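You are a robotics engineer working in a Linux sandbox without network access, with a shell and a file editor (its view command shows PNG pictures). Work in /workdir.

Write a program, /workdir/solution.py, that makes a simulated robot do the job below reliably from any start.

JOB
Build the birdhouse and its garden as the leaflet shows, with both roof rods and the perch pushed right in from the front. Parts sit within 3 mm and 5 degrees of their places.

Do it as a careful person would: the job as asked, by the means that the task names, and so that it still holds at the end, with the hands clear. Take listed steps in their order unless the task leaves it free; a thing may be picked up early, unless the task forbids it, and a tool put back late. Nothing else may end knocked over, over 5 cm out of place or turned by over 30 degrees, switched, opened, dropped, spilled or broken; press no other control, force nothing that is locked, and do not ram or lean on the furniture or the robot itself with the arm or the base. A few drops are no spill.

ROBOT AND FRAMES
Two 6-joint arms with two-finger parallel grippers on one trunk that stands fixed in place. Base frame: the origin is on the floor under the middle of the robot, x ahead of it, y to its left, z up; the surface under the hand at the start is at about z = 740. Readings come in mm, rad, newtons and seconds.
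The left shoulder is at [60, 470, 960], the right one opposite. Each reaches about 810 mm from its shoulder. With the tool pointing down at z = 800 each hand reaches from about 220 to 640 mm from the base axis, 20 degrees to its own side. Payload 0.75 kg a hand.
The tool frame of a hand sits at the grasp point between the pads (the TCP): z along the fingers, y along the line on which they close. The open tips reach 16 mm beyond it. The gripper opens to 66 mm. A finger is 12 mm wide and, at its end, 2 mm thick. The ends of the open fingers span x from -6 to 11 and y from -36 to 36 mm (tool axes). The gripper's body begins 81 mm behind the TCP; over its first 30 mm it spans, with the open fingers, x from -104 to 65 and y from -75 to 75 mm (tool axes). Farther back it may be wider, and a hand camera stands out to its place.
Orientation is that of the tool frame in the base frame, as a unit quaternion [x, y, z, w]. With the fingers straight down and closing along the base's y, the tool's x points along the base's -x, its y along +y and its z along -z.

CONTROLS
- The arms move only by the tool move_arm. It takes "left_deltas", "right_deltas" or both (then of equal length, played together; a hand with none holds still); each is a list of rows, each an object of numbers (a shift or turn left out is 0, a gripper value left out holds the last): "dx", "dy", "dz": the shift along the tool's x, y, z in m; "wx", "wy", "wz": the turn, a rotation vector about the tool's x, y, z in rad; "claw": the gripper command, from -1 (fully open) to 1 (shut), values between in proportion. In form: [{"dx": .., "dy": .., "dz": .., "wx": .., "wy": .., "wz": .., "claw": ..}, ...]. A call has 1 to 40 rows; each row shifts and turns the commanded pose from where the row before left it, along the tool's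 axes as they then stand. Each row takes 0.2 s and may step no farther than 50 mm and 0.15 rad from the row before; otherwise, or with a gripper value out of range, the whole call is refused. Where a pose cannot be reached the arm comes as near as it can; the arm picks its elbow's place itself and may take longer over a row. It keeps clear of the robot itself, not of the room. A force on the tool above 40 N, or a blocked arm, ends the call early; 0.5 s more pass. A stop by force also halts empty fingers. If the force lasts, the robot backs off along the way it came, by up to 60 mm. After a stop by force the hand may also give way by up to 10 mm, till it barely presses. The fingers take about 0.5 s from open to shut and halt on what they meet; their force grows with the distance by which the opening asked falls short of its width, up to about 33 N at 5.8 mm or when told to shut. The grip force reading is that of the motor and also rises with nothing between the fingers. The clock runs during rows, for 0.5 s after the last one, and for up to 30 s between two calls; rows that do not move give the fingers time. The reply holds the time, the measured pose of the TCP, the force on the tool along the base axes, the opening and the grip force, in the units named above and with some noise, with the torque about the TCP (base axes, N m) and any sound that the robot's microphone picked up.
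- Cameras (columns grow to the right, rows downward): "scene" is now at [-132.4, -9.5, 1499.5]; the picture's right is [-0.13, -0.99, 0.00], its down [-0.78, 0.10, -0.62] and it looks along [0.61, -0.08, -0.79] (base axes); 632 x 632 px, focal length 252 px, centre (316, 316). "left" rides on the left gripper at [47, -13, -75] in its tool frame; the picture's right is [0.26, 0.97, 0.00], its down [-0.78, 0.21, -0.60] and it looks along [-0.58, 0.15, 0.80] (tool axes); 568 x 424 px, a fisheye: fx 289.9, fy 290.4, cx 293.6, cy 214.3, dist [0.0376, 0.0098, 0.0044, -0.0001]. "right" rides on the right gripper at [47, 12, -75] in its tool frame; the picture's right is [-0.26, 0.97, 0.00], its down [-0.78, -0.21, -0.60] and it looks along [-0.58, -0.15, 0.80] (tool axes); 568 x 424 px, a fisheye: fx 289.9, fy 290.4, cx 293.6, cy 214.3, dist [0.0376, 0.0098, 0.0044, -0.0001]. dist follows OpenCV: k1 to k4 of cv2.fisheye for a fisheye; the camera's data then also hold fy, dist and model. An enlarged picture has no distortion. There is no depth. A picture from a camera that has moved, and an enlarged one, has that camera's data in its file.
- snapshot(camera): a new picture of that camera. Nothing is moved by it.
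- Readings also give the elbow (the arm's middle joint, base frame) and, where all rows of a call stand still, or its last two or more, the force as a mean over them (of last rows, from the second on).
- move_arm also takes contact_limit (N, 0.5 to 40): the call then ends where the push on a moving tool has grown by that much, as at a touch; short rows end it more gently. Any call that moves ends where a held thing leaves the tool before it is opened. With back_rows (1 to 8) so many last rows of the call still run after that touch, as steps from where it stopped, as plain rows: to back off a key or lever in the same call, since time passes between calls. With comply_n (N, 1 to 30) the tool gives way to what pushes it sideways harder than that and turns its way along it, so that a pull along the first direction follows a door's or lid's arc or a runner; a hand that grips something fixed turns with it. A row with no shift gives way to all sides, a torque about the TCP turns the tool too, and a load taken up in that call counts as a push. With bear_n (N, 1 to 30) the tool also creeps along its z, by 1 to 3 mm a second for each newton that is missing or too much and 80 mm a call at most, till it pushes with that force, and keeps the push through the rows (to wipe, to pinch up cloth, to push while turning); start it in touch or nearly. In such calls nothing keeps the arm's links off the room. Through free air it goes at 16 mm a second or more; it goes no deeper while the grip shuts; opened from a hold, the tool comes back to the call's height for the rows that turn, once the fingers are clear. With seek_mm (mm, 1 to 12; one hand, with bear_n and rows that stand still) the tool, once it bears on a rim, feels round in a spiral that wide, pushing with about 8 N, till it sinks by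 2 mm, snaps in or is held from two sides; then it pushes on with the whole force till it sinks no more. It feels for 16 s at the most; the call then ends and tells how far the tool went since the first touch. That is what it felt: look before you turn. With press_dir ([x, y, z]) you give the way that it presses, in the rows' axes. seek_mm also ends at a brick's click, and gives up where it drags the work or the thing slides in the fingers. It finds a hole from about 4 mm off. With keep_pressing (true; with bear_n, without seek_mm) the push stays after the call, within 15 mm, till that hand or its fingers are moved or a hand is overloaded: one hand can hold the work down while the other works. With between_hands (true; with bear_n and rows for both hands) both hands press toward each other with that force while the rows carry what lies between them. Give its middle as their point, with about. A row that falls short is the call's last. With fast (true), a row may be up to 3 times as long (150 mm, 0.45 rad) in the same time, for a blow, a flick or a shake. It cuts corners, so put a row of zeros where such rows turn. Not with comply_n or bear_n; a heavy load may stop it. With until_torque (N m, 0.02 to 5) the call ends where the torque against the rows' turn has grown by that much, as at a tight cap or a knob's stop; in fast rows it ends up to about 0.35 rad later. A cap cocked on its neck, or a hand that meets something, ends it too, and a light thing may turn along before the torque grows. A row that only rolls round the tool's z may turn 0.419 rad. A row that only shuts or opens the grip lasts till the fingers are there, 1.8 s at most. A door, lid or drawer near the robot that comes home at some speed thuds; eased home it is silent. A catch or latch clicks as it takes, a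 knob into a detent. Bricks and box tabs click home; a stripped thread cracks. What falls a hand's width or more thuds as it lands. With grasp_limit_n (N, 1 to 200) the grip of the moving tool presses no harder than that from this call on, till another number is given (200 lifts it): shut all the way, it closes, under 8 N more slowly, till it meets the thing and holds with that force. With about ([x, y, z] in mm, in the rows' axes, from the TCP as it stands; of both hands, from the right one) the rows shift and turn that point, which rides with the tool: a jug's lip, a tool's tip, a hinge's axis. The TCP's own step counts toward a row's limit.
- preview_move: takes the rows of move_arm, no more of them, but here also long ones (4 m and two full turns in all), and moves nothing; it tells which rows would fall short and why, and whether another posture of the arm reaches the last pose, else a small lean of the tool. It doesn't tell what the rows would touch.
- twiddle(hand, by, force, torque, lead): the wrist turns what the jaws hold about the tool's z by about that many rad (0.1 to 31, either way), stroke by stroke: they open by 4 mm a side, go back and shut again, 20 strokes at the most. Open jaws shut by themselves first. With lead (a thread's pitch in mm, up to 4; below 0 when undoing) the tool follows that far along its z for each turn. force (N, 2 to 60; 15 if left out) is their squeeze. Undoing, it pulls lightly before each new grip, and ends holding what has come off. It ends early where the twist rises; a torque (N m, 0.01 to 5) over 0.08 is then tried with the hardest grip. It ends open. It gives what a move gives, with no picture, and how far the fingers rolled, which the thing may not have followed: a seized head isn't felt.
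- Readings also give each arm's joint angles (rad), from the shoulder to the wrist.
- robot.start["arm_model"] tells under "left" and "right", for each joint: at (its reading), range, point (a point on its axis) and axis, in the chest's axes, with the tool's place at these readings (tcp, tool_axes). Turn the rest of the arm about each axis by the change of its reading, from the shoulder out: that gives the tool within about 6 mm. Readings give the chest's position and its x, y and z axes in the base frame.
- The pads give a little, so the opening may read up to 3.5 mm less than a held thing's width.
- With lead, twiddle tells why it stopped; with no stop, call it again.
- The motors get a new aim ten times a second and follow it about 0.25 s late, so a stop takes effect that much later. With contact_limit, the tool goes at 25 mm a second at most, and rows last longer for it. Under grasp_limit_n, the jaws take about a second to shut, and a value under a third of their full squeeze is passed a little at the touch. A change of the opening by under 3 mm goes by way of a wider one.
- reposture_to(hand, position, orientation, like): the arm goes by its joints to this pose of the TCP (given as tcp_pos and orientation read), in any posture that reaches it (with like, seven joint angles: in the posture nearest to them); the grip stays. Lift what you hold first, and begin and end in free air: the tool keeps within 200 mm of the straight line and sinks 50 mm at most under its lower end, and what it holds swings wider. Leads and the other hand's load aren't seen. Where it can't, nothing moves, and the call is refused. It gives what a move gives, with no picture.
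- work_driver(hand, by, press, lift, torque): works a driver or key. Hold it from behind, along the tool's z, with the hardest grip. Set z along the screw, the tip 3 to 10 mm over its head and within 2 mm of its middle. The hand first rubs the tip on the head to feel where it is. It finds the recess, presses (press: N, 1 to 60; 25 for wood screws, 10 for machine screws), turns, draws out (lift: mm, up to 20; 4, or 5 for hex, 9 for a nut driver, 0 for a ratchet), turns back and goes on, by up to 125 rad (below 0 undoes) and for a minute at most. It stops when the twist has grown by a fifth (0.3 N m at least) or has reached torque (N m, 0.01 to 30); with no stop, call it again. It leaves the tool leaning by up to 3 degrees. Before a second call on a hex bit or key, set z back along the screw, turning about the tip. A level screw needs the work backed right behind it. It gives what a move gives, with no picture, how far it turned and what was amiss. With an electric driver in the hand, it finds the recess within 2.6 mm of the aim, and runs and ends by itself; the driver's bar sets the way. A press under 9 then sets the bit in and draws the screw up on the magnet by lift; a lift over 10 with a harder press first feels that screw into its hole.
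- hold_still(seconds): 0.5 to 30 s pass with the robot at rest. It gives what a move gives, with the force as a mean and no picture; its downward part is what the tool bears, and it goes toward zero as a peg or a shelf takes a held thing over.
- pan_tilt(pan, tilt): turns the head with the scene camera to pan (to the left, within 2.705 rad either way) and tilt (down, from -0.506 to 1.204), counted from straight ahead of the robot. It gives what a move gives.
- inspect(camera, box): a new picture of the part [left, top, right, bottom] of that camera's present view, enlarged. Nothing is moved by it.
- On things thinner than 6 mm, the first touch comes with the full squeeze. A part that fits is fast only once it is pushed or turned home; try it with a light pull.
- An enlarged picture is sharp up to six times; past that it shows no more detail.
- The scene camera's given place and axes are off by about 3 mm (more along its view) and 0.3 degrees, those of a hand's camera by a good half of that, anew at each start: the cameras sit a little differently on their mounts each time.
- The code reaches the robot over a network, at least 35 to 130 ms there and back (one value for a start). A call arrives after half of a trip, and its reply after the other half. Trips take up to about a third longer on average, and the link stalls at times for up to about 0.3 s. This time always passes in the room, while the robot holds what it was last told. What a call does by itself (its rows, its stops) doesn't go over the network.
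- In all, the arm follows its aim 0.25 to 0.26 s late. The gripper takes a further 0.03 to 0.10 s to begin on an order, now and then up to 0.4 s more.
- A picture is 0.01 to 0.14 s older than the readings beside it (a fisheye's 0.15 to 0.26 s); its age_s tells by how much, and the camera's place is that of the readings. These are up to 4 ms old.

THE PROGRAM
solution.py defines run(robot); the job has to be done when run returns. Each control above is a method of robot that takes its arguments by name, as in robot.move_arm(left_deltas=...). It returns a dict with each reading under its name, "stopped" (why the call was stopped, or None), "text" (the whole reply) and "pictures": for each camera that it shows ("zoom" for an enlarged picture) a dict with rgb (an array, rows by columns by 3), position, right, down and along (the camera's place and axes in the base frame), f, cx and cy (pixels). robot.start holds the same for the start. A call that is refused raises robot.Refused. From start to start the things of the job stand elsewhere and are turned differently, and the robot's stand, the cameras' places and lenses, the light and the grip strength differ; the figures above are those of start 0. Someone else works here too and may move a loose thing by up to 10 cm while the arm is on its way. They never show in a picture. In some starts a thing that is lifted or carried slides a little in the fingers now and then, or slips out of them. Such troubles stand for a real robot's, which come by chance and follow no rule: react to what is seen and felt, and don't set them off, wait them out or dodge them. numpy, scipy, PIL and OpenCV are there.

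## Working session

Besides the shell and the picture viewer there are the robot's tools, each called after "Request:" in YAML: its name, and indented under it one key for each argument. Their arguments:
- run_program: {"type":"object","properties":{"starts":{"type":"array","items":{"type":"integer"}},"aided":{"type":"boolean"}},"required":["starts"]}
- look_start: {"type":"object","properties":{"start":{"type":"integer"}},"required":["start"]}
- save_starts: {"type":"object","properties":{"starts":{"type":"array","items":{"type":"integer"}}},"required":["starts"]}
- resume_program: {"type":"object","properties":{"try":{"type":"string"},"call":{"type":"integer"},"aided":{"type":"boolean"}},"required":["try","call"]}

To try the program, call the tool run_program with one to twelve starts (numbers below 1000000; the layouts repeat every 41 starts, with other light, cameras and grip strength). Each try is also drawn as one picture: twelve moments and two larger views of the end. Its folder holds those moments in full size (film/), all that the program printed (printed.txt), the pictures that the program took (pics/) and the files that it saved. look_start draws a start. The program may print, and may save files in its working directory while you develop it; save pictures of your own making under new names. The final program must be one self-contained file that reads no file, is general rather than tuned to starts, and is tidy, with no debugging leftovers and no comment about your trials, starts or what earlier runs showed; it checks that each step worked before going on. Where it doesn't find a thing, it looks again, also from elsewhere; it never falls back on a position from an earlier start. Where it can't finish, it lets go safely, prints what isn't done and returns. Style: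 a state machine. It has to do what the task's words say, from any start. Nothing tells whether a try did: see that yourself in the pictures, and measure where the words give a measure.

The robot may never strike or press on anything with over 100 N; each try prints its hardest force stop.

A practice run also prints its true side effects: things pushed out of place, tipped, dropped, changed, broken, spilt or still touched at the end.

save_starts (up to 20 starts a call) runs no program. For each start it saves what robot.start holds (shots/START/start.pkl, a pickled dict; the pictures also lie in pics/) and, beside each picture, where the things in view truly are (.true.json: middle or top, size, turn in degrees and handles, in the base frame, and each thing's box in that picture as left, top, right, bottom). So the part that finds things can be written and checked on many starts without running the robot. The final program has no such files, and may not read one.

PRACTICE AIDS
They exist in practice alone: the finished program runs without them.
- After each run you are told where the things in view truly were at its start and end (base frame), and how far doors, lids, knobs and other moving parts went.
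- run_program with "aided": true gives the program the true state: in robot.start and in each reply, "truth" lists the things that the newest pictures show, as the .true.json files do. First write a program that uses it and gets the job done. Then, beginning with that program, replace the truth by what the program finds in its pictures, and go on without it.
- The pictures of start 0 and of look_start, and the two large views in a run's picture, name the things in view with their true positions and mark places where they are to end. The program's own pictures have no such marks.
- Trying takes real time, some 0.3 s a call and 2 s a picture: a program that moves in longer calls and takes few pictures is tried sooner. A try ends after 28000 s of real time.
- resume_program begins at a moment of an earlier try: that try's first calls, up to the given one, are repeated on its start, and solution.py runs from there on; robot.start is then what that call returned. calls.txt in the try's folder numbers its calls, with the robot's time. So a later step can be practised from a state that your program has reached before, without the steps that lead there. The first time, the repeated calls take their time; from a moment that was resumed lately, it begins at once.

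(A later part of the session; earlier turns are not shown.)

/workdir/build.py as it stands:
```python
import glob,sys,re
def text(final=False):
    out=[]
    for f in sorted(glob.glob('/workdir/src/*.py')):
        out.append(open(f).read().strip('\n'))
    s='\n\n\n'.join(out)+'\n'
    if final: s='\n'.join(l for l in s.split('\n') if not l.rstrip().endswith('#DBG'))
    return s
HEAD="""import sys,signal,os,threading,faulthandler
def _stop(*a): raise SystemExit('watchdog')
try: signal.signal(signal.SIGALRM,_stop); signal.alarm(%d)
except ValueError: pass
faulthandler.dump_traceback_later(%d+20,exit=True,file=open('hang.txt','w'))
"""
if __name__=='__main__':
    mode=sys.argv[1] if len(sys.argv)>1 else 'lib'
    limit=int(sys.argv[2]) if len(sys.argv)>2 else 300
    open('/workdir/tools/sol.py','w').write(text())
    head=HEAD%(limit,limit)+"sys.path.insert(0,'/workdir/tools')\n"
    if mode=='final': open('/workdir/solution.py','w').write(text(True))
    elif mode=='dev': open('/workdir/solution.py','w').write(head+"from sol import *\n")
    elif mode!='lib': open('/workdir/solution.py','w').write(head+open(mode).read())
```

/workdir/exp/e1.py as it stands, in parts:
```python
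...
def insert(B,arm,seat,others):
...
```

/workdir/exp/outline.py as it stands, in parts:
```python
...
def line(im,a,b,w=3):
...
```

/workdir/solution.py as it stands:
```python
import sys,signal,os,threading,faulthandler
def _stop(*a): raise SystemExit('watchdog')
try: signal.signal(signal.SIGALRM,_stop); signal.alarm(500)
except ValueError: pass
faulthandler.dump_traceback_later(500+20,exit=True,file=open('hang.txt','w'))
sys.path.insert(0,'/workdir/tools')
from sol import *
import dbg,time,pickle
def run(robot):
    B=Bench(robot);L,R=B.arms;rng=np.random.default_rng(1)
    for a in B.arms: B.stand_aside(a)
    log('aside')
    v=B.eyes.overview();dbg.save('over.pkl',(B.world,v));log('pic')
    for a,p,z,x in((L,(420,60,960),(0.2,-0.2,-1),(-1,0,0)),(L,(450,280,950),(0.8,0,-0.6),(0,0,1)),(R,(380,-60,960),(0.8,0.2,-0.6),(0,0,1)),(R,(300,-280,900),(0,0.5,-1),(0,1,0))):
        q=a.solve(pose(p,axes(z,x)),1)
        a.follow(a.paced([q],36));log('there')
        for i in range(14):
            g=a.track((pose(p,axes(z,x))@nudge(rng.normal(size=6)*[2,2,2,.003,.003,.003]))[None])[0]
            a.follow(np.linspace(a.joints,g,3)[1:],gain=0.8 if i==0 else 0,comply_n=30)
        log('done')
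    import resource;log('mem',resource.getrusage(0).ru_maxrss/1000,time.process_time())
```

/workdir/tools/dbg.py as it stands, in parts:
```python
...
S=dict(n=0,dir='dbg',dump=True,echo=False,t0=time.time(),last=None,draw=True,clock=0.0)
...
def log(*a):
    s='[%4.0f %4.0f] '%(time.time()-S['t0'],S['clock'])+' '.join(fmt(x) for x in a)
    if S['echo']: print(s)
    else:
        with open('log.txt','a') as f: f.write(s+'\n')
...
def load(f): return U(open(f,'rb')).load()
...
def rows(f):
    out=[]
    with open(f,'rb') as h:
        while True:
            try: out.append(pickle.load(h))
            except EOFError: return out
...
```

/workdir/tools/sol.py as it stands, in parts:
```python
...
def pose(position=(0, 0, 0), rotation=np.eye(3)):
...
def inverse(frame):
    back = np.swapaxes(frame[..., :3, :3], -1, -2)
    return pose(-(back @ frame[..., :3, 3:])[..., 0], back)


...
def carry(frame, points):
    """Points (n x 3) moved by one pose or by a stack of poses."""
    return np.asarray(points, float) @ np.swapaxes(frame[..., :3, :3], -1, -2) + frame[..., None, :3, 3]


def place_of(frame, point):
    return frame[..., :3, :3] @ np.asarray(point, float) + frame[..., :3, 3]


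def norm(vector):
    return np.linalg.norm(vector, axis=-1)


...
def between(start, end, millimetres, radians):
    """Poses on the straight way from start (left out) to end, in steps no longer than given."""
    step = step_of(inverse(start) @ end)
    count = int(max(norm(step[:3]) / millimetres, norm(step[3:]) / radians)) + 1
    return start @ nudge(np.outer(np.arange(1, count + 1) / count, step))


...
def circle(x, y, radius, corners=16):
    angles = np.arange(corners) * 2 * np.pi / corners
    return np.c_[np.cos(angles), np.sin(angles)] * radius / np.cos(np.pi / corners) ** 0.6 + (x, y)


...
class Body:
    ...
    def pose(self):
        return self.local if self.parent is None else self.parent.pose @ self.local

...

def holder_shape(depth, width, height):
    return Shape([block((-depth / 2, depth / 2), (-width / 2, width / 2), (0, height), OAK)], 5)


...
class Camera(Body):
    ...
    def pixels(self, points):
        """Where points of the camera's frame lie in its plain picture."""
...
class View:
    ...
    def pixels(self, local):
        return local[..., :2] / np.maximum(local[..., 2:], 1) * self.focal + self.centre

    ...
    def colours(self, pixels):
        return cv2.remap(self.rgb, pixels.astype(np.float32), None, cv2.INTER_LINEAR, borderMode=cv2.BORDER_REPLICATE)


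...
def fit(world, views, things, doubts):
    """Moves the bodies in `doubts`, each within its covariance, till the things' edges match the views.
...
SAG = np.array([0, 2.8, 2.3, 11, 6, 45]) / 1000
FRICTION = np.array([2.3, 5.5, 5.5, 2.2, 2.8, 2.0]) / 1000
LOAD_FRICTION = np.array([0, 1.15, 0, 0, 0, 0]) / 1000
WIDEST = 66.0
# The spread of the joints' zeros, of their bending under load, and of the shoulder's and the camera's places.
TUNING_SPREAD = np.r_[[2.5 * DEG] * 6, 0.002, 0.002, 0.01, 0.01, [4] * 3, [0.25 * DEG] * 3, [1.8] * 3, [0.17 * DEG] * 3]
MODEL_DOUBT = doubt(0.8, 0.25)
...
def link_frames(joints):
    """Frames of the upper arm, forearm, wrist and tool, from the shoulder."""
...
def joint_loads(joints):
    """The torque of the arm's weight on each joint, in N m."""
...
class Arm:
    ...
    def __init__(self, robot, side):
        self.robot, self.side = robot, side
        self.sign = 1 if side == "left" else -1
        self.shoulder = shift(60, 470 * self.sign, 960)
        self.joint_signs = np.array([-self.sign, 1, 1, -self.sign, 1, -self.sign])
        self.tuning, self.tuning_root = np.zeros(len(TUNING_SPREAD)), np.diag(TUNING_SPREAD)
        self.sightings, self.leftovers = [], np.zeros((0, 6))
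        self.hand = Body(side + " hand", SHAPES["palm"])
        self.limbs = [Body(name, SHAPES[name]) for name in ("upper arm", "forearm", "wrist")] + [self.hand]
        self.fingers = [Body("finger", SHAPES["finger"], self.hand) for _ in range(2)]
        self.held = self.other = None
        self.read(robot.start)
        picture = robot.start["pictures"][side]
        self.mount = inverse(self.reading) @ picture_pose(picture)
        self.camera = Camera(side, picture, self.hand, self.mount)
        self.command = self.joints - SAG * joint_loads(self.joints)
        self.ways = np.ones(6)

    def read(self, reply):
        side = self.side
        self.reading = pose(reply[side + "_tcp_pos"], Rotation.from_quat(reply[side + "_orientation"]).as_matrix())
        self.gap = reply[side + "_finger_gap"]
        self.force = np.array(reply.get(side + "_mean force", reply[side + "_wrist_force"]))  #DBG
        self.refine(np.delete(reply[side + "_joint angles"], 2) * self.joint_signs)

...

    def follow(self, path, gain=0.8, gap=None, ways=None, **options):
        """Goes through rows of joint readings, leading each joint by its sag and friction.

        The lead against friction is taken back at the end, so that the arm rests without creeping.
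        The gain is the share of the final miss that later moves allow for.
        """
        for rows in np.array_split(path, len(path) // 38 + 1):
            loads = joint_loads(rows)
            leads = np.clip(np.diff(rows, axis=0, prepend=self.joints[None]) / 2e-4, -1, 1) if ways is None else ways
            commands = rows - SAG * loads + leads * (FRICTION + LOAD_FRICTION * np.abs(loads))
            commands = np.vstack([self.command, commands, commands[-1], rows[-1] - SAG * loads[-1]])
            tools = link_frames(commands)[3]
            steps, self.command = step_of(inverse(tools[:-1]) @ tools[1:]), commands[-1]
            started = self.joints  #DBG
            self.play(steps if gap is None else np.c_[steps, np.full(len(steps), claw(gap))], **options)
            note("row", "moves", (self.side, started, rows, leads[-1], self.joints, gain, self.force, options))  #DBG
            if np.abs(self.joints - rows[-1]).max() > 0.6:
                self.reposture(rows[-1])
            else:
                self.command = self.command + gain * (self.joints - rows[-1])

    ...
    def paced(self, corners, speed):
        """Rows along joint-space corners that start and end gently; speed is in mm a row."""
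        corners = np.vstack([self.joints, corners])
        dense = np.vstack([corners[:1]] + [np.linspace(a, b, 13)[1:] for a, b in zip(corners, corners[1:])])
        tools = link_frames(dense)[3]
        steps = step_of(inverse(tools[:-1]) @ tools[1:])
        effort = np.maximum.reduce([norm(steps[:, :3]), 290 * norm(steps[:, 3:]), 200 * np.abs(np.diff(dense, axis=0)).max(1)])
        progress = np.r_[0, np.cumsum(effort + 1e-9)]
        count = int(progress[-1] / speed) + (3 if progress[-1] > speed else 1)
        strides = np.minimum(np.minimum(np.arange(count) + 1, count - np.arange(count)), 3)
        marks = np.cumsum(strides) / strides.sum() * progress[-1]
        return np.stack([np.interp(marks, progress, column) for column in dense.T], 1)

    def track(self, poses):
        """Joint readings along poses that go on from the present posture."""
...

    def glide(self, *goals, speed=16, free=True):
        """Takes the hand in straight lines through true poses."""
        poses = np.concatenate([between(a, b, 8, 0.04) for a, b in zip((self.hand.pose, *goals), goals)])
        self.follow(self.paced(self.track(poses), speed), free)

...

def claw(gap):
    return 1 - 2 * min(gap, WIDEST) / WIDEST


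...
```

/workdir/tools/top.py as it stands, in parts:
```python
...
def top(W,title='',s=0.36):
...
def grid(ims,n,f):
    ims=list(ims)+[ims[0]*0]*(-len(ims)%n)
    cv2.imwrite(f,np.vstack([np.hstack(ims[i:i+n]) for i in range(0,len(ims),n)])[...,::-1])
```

Request:
run_program:
  starts: [0,2,5,7,11,18]

```text
start 0: the program ran to its end; ended at 120 s after 64 calls; force stops 0; side effects: none; picture: runs/017_start0/film.png
truly, at the start (base frame, mm): birdhouse floor middle [500.0, -69.0, 749.0], turned -83.0 degrees; plain gable middle [515.0, 322.0, 818.0], turned 0.0 degrees; entrance gable middle [515.0, 264.0, 818.0], turned 0.0 degrees; side wall middle [514.0, 214.0, 796.0], turned 0.0 degrees; roof panel middle [518.0, -299.0, 787.0], turned 159.0 degrees; side wall middle [514.0, 160.0, 796.0], turned 0.0 degrees; roof panel middle [502.0, -351.0, 787.0], turned 159.0 degrees; ridge board middle [533.0, -247.0, 771.0], turned -17.0 degrees; picket fence middle [352.0, 193.0, 770.0], turned -4.0 degrees; wooden tulip middle [566.0, 69.0, 767.0], turned -84.0 degrees; picket fence middle [348.0, 143.0, 770.0], turned -4.0 degrees; wooden tulip middle [286.0, -4.0, 767.0], turned 74.0 degrees; roof rod middle [316.0, -275.0, 765.0], turned -2.0 degrees; roof rod middle [271.0, -273.0, 765.0], turned -2.0 degrees; perch middle [361.0, -278.0, 765.0], turned -2.0 degrees; garden holder middle [353.0, 218.0, 747.0], turned -94.0 degrees
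truly, at the end (base frame, mm): birdhouse floor middle [500.0, -69.0, 749.0], turned -83.0 degrees; plain gable middle [515.0, 322.0, 818.0], turned 0.0 degrees; entrance gable middle [515.0, 264.0, 818.0], turned 0.0 degrees; side wall middle [514.0, 214.0, 796.0], turned 0.0 degrees; roof panel middle [518.0, -299.0, 787.0], turned 159.0 degrees; side wall middle [514.0, 160.0, 796.0], turned 0.0 degrees; roof panel middle [502.0, -351.0, 787.0], turned 159.0 degrees; ridge board middle [533.0, -247.0, 771.0], turned -17.0 degrees; picket fence middle [352.0, 193.0, 770.0], turned -4.0 degrees; wooden tulip middle [566.0, 69.0, 767.0], turned -84.0 degrees; picket fence middle [348.0, 143.0, 770.0], turned -4.0 degrees; wooden tulip middle [286.0, -4.0, 767.0], turned 74.0 degrees; roof rod middle [316.0, -275.0, 765.0], turned -2.0 degrees; roof rod middle [271.0, -273.0, 765.0], turned -2.0 degrees; perch middle [361.0, -278.0, 765.0], turned -2.0 degrees; rod rest middle [316.0, -279.0, 754.0], turned -2.0 degrees

start 2: the program ran to its end; ended at 114 s after 64 calls; force stops 0; side effects: none; picture: runs/017_start2/film.png
truly, at the start (base frame, mm): birdhouse floor middle [537.0, 28.0, 749.0], turned -73.0 degrees; plain gable middle [618.0, 426.0, 818.0], turned -7.0 degrees; entrance gable middle [611.0, 369.0, 818.0], turned -7.0 degrees; side wall middle [605.0, 319.0, 796.0], turned -7.0 degrees; roof panel middle [631.0, -246.0, 787.0], turned -177.0 degrees; side wall middle [599.0, 265.0, 796.0], turned -7.0 degrees; roof panel middle [638.0, -299.0, 787.0], turned -177.0 degrees; ridge board middle [623.0, -192.0, 771.0], turned 8.0 degrees; picket fence middle [435.0, 248.0, 770.0], turned 3.0 degrees; wooden tulip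 middle [665.0, 202.0, 767.0], turned -175.0 degrees; picket fence middle [438.0, 198.0, 770.0], turned 3.0 degrees; wooden tulip middle [361.0, 132.0, 767.0], turned -154.0 degrees; roof rod middle [435.0, -229.0, 765.0], turned -9.0 degrees; roof rod middle [391.0, -222.0, 765.0], turned -9.0 degrees; perch middle [497.0, -200.0, 756.0], turned -124.0 degrees; rod rest middle [434.0, -233.0, 754.0], turned -9.0 degrees
truly, at the end (base frame, mm): birdhouse floor middle [537.0, 28.0, 749.0], turned -73.0 degrees; plain gable middle [618.0, 426.0, 818.0], turned -7.0 degrees; entrance gable middle [611.0, 369.0, 818.0], turned -7.0 degrees; side wall middle [605.0, 319.0, 796.0], turned -7.0 degrees; roof panel middle [631.0, -246.0, 787.0], turned -177.0 degrees; side wall middle [599.0, 265.0, 796.0], turned -7.0 degrees; roof panel middle [638.0, -299.0, 787.0], turned -177.0 degrees; ridge board middle [623.0, -192.0, 771.0], turned 8.0 degrees; picket fence middle [435.0, 248.0, 770.0], turned 3.0 degrees; wooden tulip middle [665.0, 202.0, 767.0], turned -175.0 degrees; picket fence middle [438.0, 198.0, 770.0], turned 3.0 degrees; wooden tulip middle [361.0, 132.0, 767.0], turned -154.0 degrees; roof rod middle [435.0, -229.0, 765.0], turned -9.0 degrees; roof rod middle [391.0, -222.0, 765.0], turned -9.0 degrees; perch middle [497.0, -200.0, 756.0], turned -124.0 degrees; garden holder middle [434.0, 273.0, 747.0], turned -87.0 degrees

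start 5: the program ran to its end; ended at 116 s after 64 calls; force stops 0; side effects: none; picture: runs/017_start5/film.png
truly, at the start (base frame, mm): birdhouse floor middle [547.0, -16.0, 749.0], turned -110.0 degrees; plain gable middle [587.0, 316.0, 818.0], turned -3.0 degrees; entrance gable middle [584.0, 259.0, 818.0], turned -3.0 degrees; side wall middle [581.0, 208.0, 796.0], turned -3.0 degrees; roof panel middle [567.0, -242.0, 787.0], turned 177.0 degrees; side wall middle [579.0, 154.0, 796.0], turned -3.0 degrees; roof panel middle [569.0, -296.0, 787.0], turned 177.0 degrees; ridge board middle [564.0, -188.0, 771.0], turned 2.0 degrees; picket fence middle [401.0, 226.0, 770.0], turned -18.0 degrees; wooden tulip middle [302.0, -14.0, 767.0], turned 174.0 degrees; picket fence middle [386.0, 179.0, 770.0], turned -18.0 degrees; wooden tulip middle [343.0, 78.0, 767.0], turned 140.0 degrees; roof rod middle [369.0, -275.0, 765.0], turned -2.0 degrees; roof rod middle [324.0, -273.0, 765.0], turned -2.0 degrees; perch middle [421.0, -236.0, 756.0], turned -98.0 degrees; rod rest middle [368.0, -279.0, 754.0], turned -2.0 degrees
truly, at the end (base frame, mm): birdhouse floor middle [547.0, -16.0, 749.0], turned -110.0 degrees; plain gable middle [587.0, 316.0, 818.0], turned -3.0 degrees; entrance gable middle [584.0, 259.0, 818.0], turned -3.0 degrees; side wall middle [581.0, 208.0, 796.0], turned -3.0 degrees; roof panel middle [567.0, -242.0, 787.0], turned 177.0 degrees; side wall middle [579.0, 154.0, 796.0], turned -3.0 degrees; roof panel middle [569.0, -296.0, 787.0], turned 177.0 degrees; ridge board middle [564.0, -188.0, 771.0], turned 2.0 degrees; picket fence middle [401.0, 226.0, 770.0], turned -18.0 degrees; wooden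 tulip middle [302.0, -14.0, 767.0], turned 174.0 degrees; picket fence middle [386.0, 179.0, 770.0], turned -18.0 degrees; wooden tulip middle [343.0, 78.0, 767.0], turned 140.0 degrees; roof rod middle [369.0, -275.0, 765.0], turned -2.0 degrees; roof rod middle [324.0, -273.0, 765.0], turned -2.0 degrees; perch middle [421.0, -236.0, 756.0], turned -98.0 degrees; rod rest middle [368.0, -279.0, 754.0], turned -2.0 degrees

start 7: the program ran to its end; ended at 118 s after 64 calls; force stops 0; side effects: none; picture: runs/017_start7/film.png
truly, at the start (base frame, mm): birdhouse floor middle [456.0, 54.0, 749.0], turned 83.0 degrees; plain gable middle [622.0, 394.0, 818.0], turned -8.0 degrees; entrance gable middle [614.0, 337.0, 818.0], turned -8.0 degrees; side wall middle [608.0, 287.0, 796.0], turned -8.0 degrees; roof panel middle [632.0, -204.0, 787.0], turned 176.0 degrees; side wall middle [601.0, 233.0, 796.0], turned -8.0 degrees; roof panel middle [632.0, -258.0, 787.0], turned 176.0 degrees; ridge board middle [631.0, -150.0, 771.0], turned 1.0 degrees; picket fence middle [469.0, 255.0, 770.0], turned 0.0 degrees; wooden tulip middle [379.0, 260.0, 767.0], turned -42.0 degrees; picket fence middle [469.0, 205.0, 770.0], turned 0.0 degrees; wooden tulip middle [409.0, 441.0, 767.0], turned -14.0 degrees; roof rod middle [429.0, -181.0, 765.0], turned -6.0 degrees; roof rod middle [384.0, -177.0, 765.0], turned -6.0 degrees; perch middle [514.0, -142.0, 746.0], turned -7.0 degrees; garden holder middle [469.0, 280.0, 747.0], turned -90.0 degrees
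truly, at the end (base frame, mm): birdhouse floor middle [456.0, 54.0, 749.0], turned 83.0 degrees; plain gable middle [622.0, 394.0, 818.0], turned -8.0 degrees; entrance gable middle [614.0, 337.0, 818.0], turned -8.0 degrees; side wall middle [608.0, 287.0, 796.0], turned -8.0 degrees; roof panel middle [632.0, -204.0, 787.0], turned 176.0 degrees; side wall middle [601.0, 233.0, 796.0], turned -8.0 degrees; roof panel middle [632.0, -258.0, 787.0], turned 176.0 degrees; ridge board middle [631.0, -150.0, 771.0], turned 1.0 degrees; picket fence middle [469.0, 255.0, 770.0], turned 0.0 degrees; wooden tulip middle [379.0, 260.0, 767.0], turned -42.0 degrees; picket fence middle [469.0, 205.0, 770.0], turned 0.0 degrees; wooden tulip middle [409.0, 441.0, 767.0], turned -14.0 degrees; roof rod middle [429.0, -181.0, 765.0], turned -6.0 degrees; roof rod middle [384.0, -177.0, 765.0], turned -6.0 degrees; perch middle [514.0, -142.0, 746.0], turned -7.0 degrees; garden holder middle [469.0, 280.0, 747.0], turned -90.0 degrees

start 11: the program ran to its end; ended at 115 s after 64 calls; force stops 0; side effects: none; picture: runs/017_start11/film.png
truly, at the start (base frame, mm): birdhouse floor middle [541.0, -31.0, 749.0], turned -87.0 degrees; plain gable middle [595.0, 350.0, 818.0], turned 0.0 degrees; entrance gable middle [596.0, 293.0, 818.0], turned 0.0 degrees; side wall middle [596.0, 242.0, 796.0], turned 0.0 degrees; roof panel middle [573.0, -261.0, 787.0], turned -175.0 degrees; side wall middle [596.0, 188.0, 796.0], turned 0.0 degrees; roof panel middle [582.0, -314.0, 787.0], turned -175.0 degrees; ridge board middle [563.0, -208.0, 771.0], turned 10.0 degrees; picket fence middle [333.0, 119.0, 770.0], turned 0.0 degrees; wooden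 tulip middle [324.0, -35.0, 767.0], turned 47.0 degrees; picket fence middle [333.0, 69.0, 770.0], turned 0.0 degrees; wooden tulip middle [479.0, 355.0, 767.0], turned -31.0 degrees; roof rod middle [361.0, -269.0, 765.0], turned 0.0 degrees; roof rod middle [316.0, -268.0, 765.0], turned 0.0 degrees; perch middle [485.0, -309.0, 746.0], turned -10.0 degrees; rod rest middle [360.0, -273.0, 754.0], turned 0.0 degrees
truly, at the end (base frame, mm): birdhouse floor middle [541.0, -31.0, 749.0], turned -87.0 degrees; plain gable middle [595.0, 350.0, 818.0], turned 0.0 degrees; entrance gable middle [596.0, 293.0, 818.0], turned 0.0 degrees; side wall middle [596.0, 242.0, 796.0], turned 0.0 degrees; roof panel middle [573.0, -261.0, 787.0], turned -175.0 degrees; side wall middle [596.0, 188.0, 796.0], turned 0.0 degrees; roof panel middle [582.0, -314.0, 787.0], turned -175.0 degrees; ridge board middle [563.0, -208.0, 771.0], turned 10.0 degrees; picket fence middle [333.0, 119.0, 770.0], turned 0.0 degrees; wooden tulip middle [324.0, -35.0, 767.0], turned 47.0 degrees; picket fence middle [333.0, 69.0, 770.0], turned 0.0 degrees; wooden tulip middle [479.0, 355.0, 767.0], turned -31.0 degrees; roof rod middle [361.0, -269.0, 765.0], turned 0.0 degrees; roof rod middle [316.0, -268.0, 765.0], turned 0.0 degrees; perch middle [485.0, -309.0, 746.0], turned -10.0 degrees; rod rest middle [360.0, -273.0, 754.0], turned 0.0 degrees

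start 18: the program ran to its end; ended at 118 s after 64 calls; force stops 0; side effects: none; picture: runs/017_start18/film.png
truly, at the start (base frame, mm): birdhouse floor middle [503.0, -35.0, 749.0], turned -92.0 degrees; plain gable middle [551.0, 276.0, 818.0], turned 8.0 degrees; entrance gable middle [560.0, 220.0, 818.0], turned 8.0 degrees; side wall middle [567.0, 169.0, 796.0], turned 8.0 degrees; roof panel middle [582.0, -243.0, 787.0], turned 172.0 degrees; side wall middle [575.0, 116.0, 796.0], turned 8.0 degrees; roof panel middle [579.0, -297.0, 787.0], turned 172.0 degrees; ridge board middle [585.0, -189.0, 771.0], turned -3.0 degrees; picket fence middle [393.0, 230.0, 770.0], turned 7.0 degrees; wooden tulip middle [349.0, 32.0, 767.0], turned 115.0 degrees; picket fence middle [399.0, 180.0, 770.0], turned 7.0 degrees; wooden tulip middle [337.0, 99.0, 767.0], turned -88.0 degrees; roof rod middle [369.0, -260.0, 765.0], turned -1.0 degrees; roof rod middle [324.0, -259.0, 765.0], turned -1.0 degrees; perch middle [434.0, -221.0, 756.0], turned -52.0 degrees; rod rest middle [369.0, -264.0, 754.0], turned -1.0 degrees
truly, at the end (base frame, mm): birdhouse floor middle [503.0, -35.0, 749.0], turned -92.0 degrees; plain gable middle [551.0, 276.0, 818.0], turned 8.0 degrees; entrance gable middle [560.0, 220.0, 818.0], turned 8.0 degrees; side wall middle [567.0, 169.0, 796.0], turned 8.0 degrees; roof panel middle [582.0, -243.0, 787.0], turned 172.0 degrees; side wall middle [575.0, 116.0, 796.0], turned 8.0 degrees; roof panel middle [579.0, -297.0, 787.0], turned 172.0 degrees; ridge board middle [585.0, -189.0, 771.0], turned -3.0 degrees; picket fence middle [393.0, 230.0, 770.0], turned 7.0 degrees; wooden tulip middle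 [349.0, 32.0, 767.0], turned 115.0 degrees; picket fence middle [399.0, 180.0, 770.0], turned 7.0 degrees; wooden tulip middle [337.0, 99.0, 767.0], turned -88.0 degrees; roof rod middle [369.0, -260.0, 765.0], turned -1.0 degrees; roof rod middle [324.0, -259.0, 765.0], turned -1.0 degrees; perch middle [434.0, -221.0, 756.0], turned -52.0 degrees; rod rest middle [369.0, -264.0, 754.0], turned -1.0 degrees
```

```bash
cd /workdir; for d in runs/017_*; do echo $d $(tr '\n' ' ' < $d/log.txt) $(stat -c %y $d/over.pkl | cut -c12-19); done; cat > exp/m3.py <<'E'
import sys,glob;sys.path.insert(0,'/workdir/tools')
from sol import *
import dbg
np.set_printoptions(precision=1,suppress=True,linewidth=200,sign=' ',floatmode='fixed')
for d in sorted(glob.glob('runs/017_*')):
    R=[r for r in dbg.rows(d+'/dbg/moves.rows') if r[7]]
    for g in range(4):
        G=R[g*14+1:g*14+14]
        E=np.array([r[4]-r[2][-1] for r in G]);Wy=np.array([r[3] for r in G]);Q=np.array([r[2][-1] for r in G])
        f=[];res=E*0
        for j in range(6):
            A=np.c_[np.ones(len(G)),Wy[:,j]];c=np.linalg.lstsq(A,E[:,j],rcond=None)[0];f.append(c[1]);res[:,j]=E[:,j]-A@c
        def sd(E): return (place_of(link_frames(Q+E)[3],(0,0,60))-place_of(link_frames(Q)[3],(0,0,60))).std(0)
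        print(d[9:],G[0][0][0],'over',np.array(f)*1000,'sdq',res.std(0)*1000,'sd',sd(E),'->',sd(res))
E
python3 exp/m3.py
```

```text
runs/017_start0 [ 9 8] aside [ 10 8] pic [ 15 14] there [ 37 34] done [ 43 41] there [ 64 61] done [ 68 69] there [ 86 89] done [ 95 100] there [ 115 120] done [ 115 120] mem 156.02 2.61 00:56:42
runs/017_start11 [ 7 6] aside [ 9 6] pic [ 13 11] there [ 31 31] done [ 35 38] there [ 52 58] done [ 57 65] there [ 76 84] done [ 84 95] there [ 102 115] done [ 102 115] mem 155.90 2.27 00:57:14
runs/017_start18 [ 9 9] aside [ 12 9] pic [ 16 14] there [ 38 34] done [ 44 40] there [ 64 60] done [ 68 68] there [ 86 88] done [ 93 99] there [ 113 118] done [ 113 118] mem 155.69 2.45 00:56:41
runs/017_start2 [ 7 7] aside [ 9 7] pic [ 13 12] there [ 31 31] done [ 35 38] there [ 53 57] done [ 59 64] there [ 78 84] done [ 86 94] there [ 105 114] done [ 105 114] mem 156.02 2.43 00:57:16
runs/017_start5 [ 5 6] aside [ 7 6] pic [ 11 11] there [ 33 31] done [ 39 38] there [ 59 58] done [ 65 65] there [ 83 85] done [ 91 96] there [ 111 116] done [ 111 116] mem 155.81 2.42 00:56:39
runs/017_start7 [ 9 8] aside [ 11 8] pic [ 14 13] there [ 36 33] done [ 42 39] there [ 61 59] done [ 66 67] there [ 83 87] done [ 92 98] there [ 111 118] done [ 111 118] mem 155.81 2.43 00:56:41
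start0 l over [ 0.0 -1.1 -0.3 -0.1 -0.4 -0.0] sdq [ 0.9  1.1  1.5  1.7  2.1  2.1] sd [ 0.5  0.6  0.7] -> [ 0.5  0.6  0.5]
start0 l over [-0.0  0.2 -1.1 -1.0 -0.2 -1.1] sdq [ 1.3  1.2  2.0  6.0  2.4  7.1] sd [ 0.6  0.8  1.1] -> [ 0.6  0.7  0.9]
start0 r over [-0.2 -0.6 -1.6  1.9 -1.1 -0.2] sdq [ 0.7  1.2  2.9  3.1  1.6  5.6] sd [ 0.5  1.0  0.9] -> [ 0.5  0.9  0.9]
start0 r over [-0.4  1.3 -2.3  0.3 -0.7 -1.0] sdq [ 1.6  1.8  1.9  2.3  2.6  4.1] sd [ 1.0  0.5  0.9] -> [ 0.7  0.4  0.4]
start11 l over [-0.8 -1.6 -1.5  1.1 -0.5 -0.8] sdq [ 1.0  1.4  2.7  1.4  2.4  2.5] sd [ 0.8  0.9  1.2] -> [ 0.7  0.7  1.4]
start11 l over [-0.8  1.0 -1.6  0.8 -0.0  1.7] sdq [ 1.0  1.2  1.7  3.1  2.1  3.0] sd [ 0.8  0.5  1.4] -> [ 0.6  0.5  1.0]
start11 r over [-0.9 -1.0 -0.8  0.5 -0.8 -0.1] sdq [ 1.1  1.5  2.5  3.2  1.9  4.1] sd [ 0.6  0.8  0.9] -> [ 0.4  0.9  1.0]
start11 r over [-0.5  0.4 -2.0 -0.3  0.6  2.2] sdq [ 1.4  1.2  1.3  3.2  1.5  4.6] sd [ 1.1  0.7  0.9] -> [ 0.6  0.4  0.3]
start18 l over [ 0.3 -0.9 -0.1 -0.0  1.4  1.1] sdq [ 0.9  1.3  1.9  1.9  3.0  2.4] sd [ 0.4  0.6  1.1] -> [ 0.2  0.6  1.0]
start18 l over [ 0.0 -0.0 -1.3 -1.9  0.4 -4.7] sdq [ 0.8  1.2  1.5  5.5  1.6  5.9] sd [ 0.6  0.6  0.9] -> [ 0.5  0.5  0.8]
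start18 r over [-0.3 -1.2 -1.6  0.5 -0.4  0.8] sdq [ 1.0  1.6  1.7  2.8  1.5  4.7] sd [ 0.5  0.7  0.7] -> [ 0.4  0.7  0.8]
start18 r over [-0.0  0.9 -1.4 -0.2 -0.7  1.2] sdq [ 1.6  1.5  2.0  3.0  1.6  3.5] sd [ 0.7  0.4  0.6] -> [ 0.6  0.4  0.4]
start2 l over [-0.7 -1.3 -0.2  0.6  0.4  0.5] sdq [ 1.0  2.1  1.7  2.0  2.4  2.1] sd [ 0.4  0.5  1.0] -> [ 0.4  0.5  1.0]
start2 l over [-0.7  0.1 -0.2 -1.3 -0.5 -1.1] sdq [ 1.4  1.1  1.9  4.7  2.4  4.2] sd [ 0.7  0.7  1.0] -> [ 0.7  0.8  1.0]
start2 r over [-0.3 -0.8 -1.4  3.1 -0.5  0.7] sdq [ 0.8  1.2  2.1  3.0  2.3  5.5] sd [ 0.7  0.6  0.7] -> [ 0.5  0.6  0.6]
start2 r over [-0.7  0.2 -2.5  0.4 -1.5 -0.0] sdq [ 1.6  1.7  1.7  1.5  1.6  3.9] sd [ 0.8  0.8  0.7] -> [ 0.6  0.5  0.5]
start5 l over [-0.2 -1.7 -0.3 -1.4  0.2 -0.4] sdq [ 1.3  1.7  1.4  1.9  2.0  2.3] sd [ 0.5  0.5  1.1] -> [ 0.4  0.6  0.8]
start5 l over [-0.1  0.4 -1.0  0.3  1.5  0.7] sdq [ 0.6  1.2  1.6  3.9  1.8  6.5] sd [ 0.6  0.5  1.1] -> [ 0.5  0.5  0.8]
start5 r over [-0.2 -0.5 -1.3 -0.9 -0.0 -0.5] sdq [ 1.2  0.8  2.5  3.5  2.0  3.6] sd [ 0.4  0.9  1.0] -> [ 0.3  0.7  0.9]
start5 r over [ 0.1  0.6 -2.6  0.1  0.2  0.4] sdq [ 2.0  1.2  2.2  2.7  1.3  5.5] sd [ 1.0  0.7  0.8] -> [ 0.8  0.3  0.3]
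start7 l over [-0.5 -1.6 -0.9  0.3  0.5  0.5] sdq [ 1.1  2.6  2.9  1.3  2.3  2.2] sd [ 0.5  0.9  1.2] -> [ 0.5  0.6  1.4]
start7 l over [-0.9 -0.0 -1.3 -1.4 -1.3 -5.6] sdq [ 1.2  1.4  1.9  4.5  3.1  2.4] sd [ 0.8  0.8  0.9] -> [ 0.6  0.8  0.7]
start7 r over [ 0.2 -1.4 -1.3  1.2  0.1  2.3] sdq [ 0.7  1.5  2.6  3.4  2.2  2.9] sd [ 0.4  0.8  0.8] -> [ 0.4  0.7  1.0]
start7 r over [ 0.6 -0.0 -2.1 -2.3 -0.9 -0.8] sdq [ 0.8  1.1  1.9  2.2  1.9  5.2] sd [ 0.9  0.5  0.6] -> [ 0.5  0.5  0.4]
```

```bash
cd /workdir && cat > exp/m4.py <<'E'
import sys,glob;sys.path.insert(0,'/workdir/tools')
from sol import *
import dbg
np.set_printoptions(precision=2,suppress=True,linewidth=200,sign=' ',floatmode='fixed')
E=[];Wy=[];D=[];Ld=[];gi=[];n=0
for d in sorted(glob.glob('runs/017_*')):
    R=[r for r in dbg.rows(d+'/dbg/moves.rows') if r[7]]
    for g in range(4):
        G=R[g*14+1:g*14+14]
        for r in G: E.append(r[4]-r[2][-1]);Wy.append(r[3]);D.append(r[2][-1]-r[1]);Ld.append(joint_loads(r[4]));gi.append(n)
        n+=1
        if n<5: print(G[0][4],joint_loads(G[0][4]))
E,Wy,D,Ld,gi=map(np.array,(E,Wy,D,Ld,gi));E*=1000;D*=1000
for j in range(6):
    A=np.c_[Wy,Wy[:,j]*np.abs(Ld[:,j]),D[:,j],np.eye(n)[gi]]
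    c=np.linalg.lstsq(A,E[:,j],rcond=None)[0];print(j,'ways',c[:6],'load',c[6:7],'move',c[7:8],'res',(E[:,j]-A@c).std().round(2))
ims=[]
for d in sorted(glob.glob('runs/017_*')):
    W,v=dbg.load(d+'/over.pkl');print(v.size)
    g=np.stack(np.meshgrid(np.arange(600,-500,-2),np.arange(950,170,-2)),-1)
    P=np.dstack([g[...,1],g[...,0],g[...,0]*0+740.]);im=v.colours(v.pixels(carry(inverse(v.camera.pose),P))).astype(np.uint8)
    for x in range(200,950,100): cv2.line(im,(0,(950-x)//2),(20,(950-x)//2),(255,0,0));cv2.putText(im,str(x),(22,(950-x)//2+4),0,0.35,(255,0,0))
    cv2.putText(im,d[9:],(80,14),0,0.5,(255,0,0));ims.append(im)
import top;top.grid(ims,3,'v/a.png')
E
python3 exp/m4.py
```

```text
[-0.86  0.50  1.22  0.02  1.14 -0.87] [ 0.00  7.33  3.57 -0.01  0.21 -0.02]
[-0.69  0.02  2.23  1.41  0.54  1.30] [ 0.00  4.37  3.11 -0.30 -0.16 -0.00]
[ 1.16  0.30  1.81 -1.20  0.76 -1.40] [ 0.00  6.10  3.29  0.42 -0.10 -0.00]
[ 0.40 -0.12  2.35  0.60  0.82  1.57] [ 0.00  3.26  2.80 -0.24 -0.00 -0.00]
0 ways [ 0.01  0.07  0.02  0.27  0.01  0.23] load [ 0.00] move [-0.06] res 1.2
1 ways [-0.07  2.68  0.07  0.17 -0.42  0.21] load [-0.46] move [-0.06] res 1.39
2 ways [-0.06  0.56 -9.13 -0.33  0.31 -0.30] load [ 2.73] move [-0.05] res 1.9
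3 ways [-0.44 -0.41 -0.29  0.24  0.42  0.20] load [ 3.34] move [-0.11] res 3.3
4 ways [ 0.05  0.12 -0.17  0.32 -0.36  0.19] load [ 3.14] move [-0.03] res 2.18
5 ways [ 0.60  0.32  0.36 -0.29 -0.41  1.07] load [-28.46] move [-0.11] res 4.43
[ 632  632]
[ 632  632]
[ 632  632]
[ 632  632]
[ 632  632]
[ 632  632]
```

View /workdir/v/a.png

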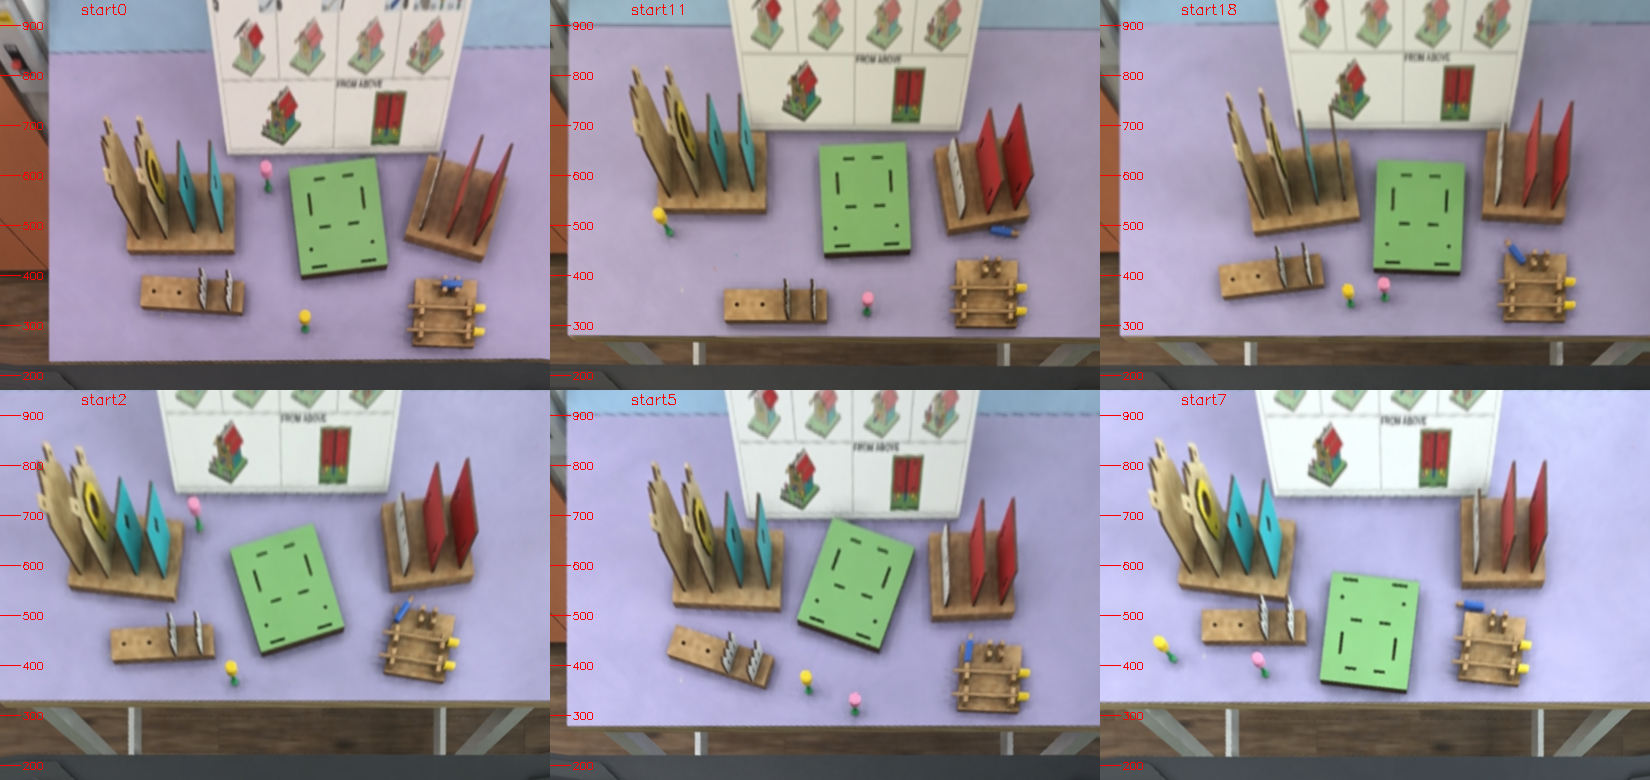

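```bash
cd /workdir && cp -r src src_old && python3 - <<'E'
s=open('src/e_arm.py').read()
s=s.replace('''FRICTION = np.array([2.3, 5.5, 5.5, 2.2, 2.8, 2.0]) / 1000
LOAD_FRICTION = np.array([0, 1.15, 0, 0, 0, 0]) / 1000
''','''FRICTION = np.array([2.5, 3.2, 6.5, 2.2, 2.6, 2.0]) / 1000
LOAD_FRICTION = np.array([0, 1.6, 0, 0, 0, 0]) / 1000
LEAST_TURN = np.array([0.6, 0.6, 0.8, 1.5, 1.5, 2.0]) / 1000
''')
s=s.replace('''    def follow(self, path, gain=0.8, gap=None, ways=None, **options):''','''    def follow(self, path, gain=0.8, gap=None, **options):''')
s=s.replace('''            leads = np.clip(np.diff(rows, axis=0, prepend=self.joints[None]) / 2e-4, -1, 1) if ways is None else ways
''','''            leads = np.clip(np.diff(rows, axis=0, prepend=self.joints[None]) / 1e-4, -1, 1)
            leads *= np.abs(rows - self.joints).max(0) > LEAST_TURN
''')
a=s.index('    def glide(');b=s.index('def claw(')
s=s[:a]+'''    def glide(self, *goals, speed=14, gain=0.7):
        """Takes the hand in straight lines through true poses; the robot plays yielding rows most exactly."""
        poses = np.concatenate([between(a, b, 8, 0.04) for a, b in zip((self.hand.pose, *goals), goals)])
        self.follow(self.paced(self.track(poses), speed), gain, comply_n=30)
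        log("  glide off by", place_of(self.hand.pose, PAD) - place_of(goals[-1], PAD), self.force, self.gap)  #DBG

    def settle(self, goal, tolerance, tries=3):
        """Glides to a pose till the pads are within the tolerance of their place."""
        for _ in range(tries):
            if norm(place_of(goal, PAD) - place_of(self.hand.pose, PAD)) > tolerance:
                self.glide(goal, speed=7, gain=0.5)

    def press(self, goal, way, speed, gain=0.5):
        """A glide that may be held up along one direction; only its miss across that is allowed for later."""
        self.glide(goal, speed=speed, gain=0)
        level = pose(way * (way @ (self.hand.pose - goal)[:3, 3])) @ goal
        self.command = self.command + gain * (self.joints - self.track(level[None])[0])


'''+s[b:]
s=s.replace('''WIDEST = 66.0
''','''WIDEST = 66.0
PAD = np.array([4.0, 0, 10])
''')
s=s.replace('''        count = int(progress[-1] / speed) + (3 if progress[-1] > speed else 1)
        strides = np.minimum(np.minimum(np.arange(count) + 1, count - np.arange(count)), 3)
''','''        ramp = 3 if speed > 20 else 2
        count = int(progress[-1] / speed) + ramp
        strides = np.minimum(np.minimum(np.arange(count) + 1, count - np.arange(count)), ramp)
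''')
s=s.replace('''        self.ways = np.ones(6)
''','')
open('src/e_arm.py','w').write(s)

s=open('src/b_shapes.py').read()
print(s[s.index('def holder_shape'):][:200])
E
cat > exp/h1.py <<'E'
import sys,glob;sys.path.insert(0,'/workdir/tools')
from sol import *
import dbg,top
ims=[]
for f in ('runs/014_start6/dbg/054.pkl',):
    W,views,things,doubts=dbg.load(f);dbg.S.update(dump=False,echo=True,dir='/tmp/dbg');fit(W,views,things,doubts)
    for v in views:
        g=np.stack(np.meshgrid(np.arange(110,-110,-.2),np.arange(35,-35,-.2)),-1)
        P=np.dstack([g[...,1],g[...,0],g[...,0]*0+15.]);im=v.colours(v.pixels(carry(inverse(v.camera.pose)@W['garden holder'].pose,P))).astype(np.uint8)
        for y in (25,75): cv2.circle(im,((110-y)*5,175),21,(255,0,0))
        ims.append(im)
top.grid(ims,1,'v/a.png')
E
python3 build.py; python3 exp/h1.py
```

```text
def holder_shape(depth, width, height):
    return Shape([block((-depth / 2, depth / 2), (-width / 2, width / 2), (0, height), OAK)], 5)


def tulip_shape(colour):
    return Shape(turned([(-8, 3, -6.
[   1    0]   fit 1 0.2s floor 152/83% wall holder 81/99% garden holder 178/98% first fence 216/92% second fence 171/87% | moved left hand 2.3mm 0.5d (1.2s)
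```

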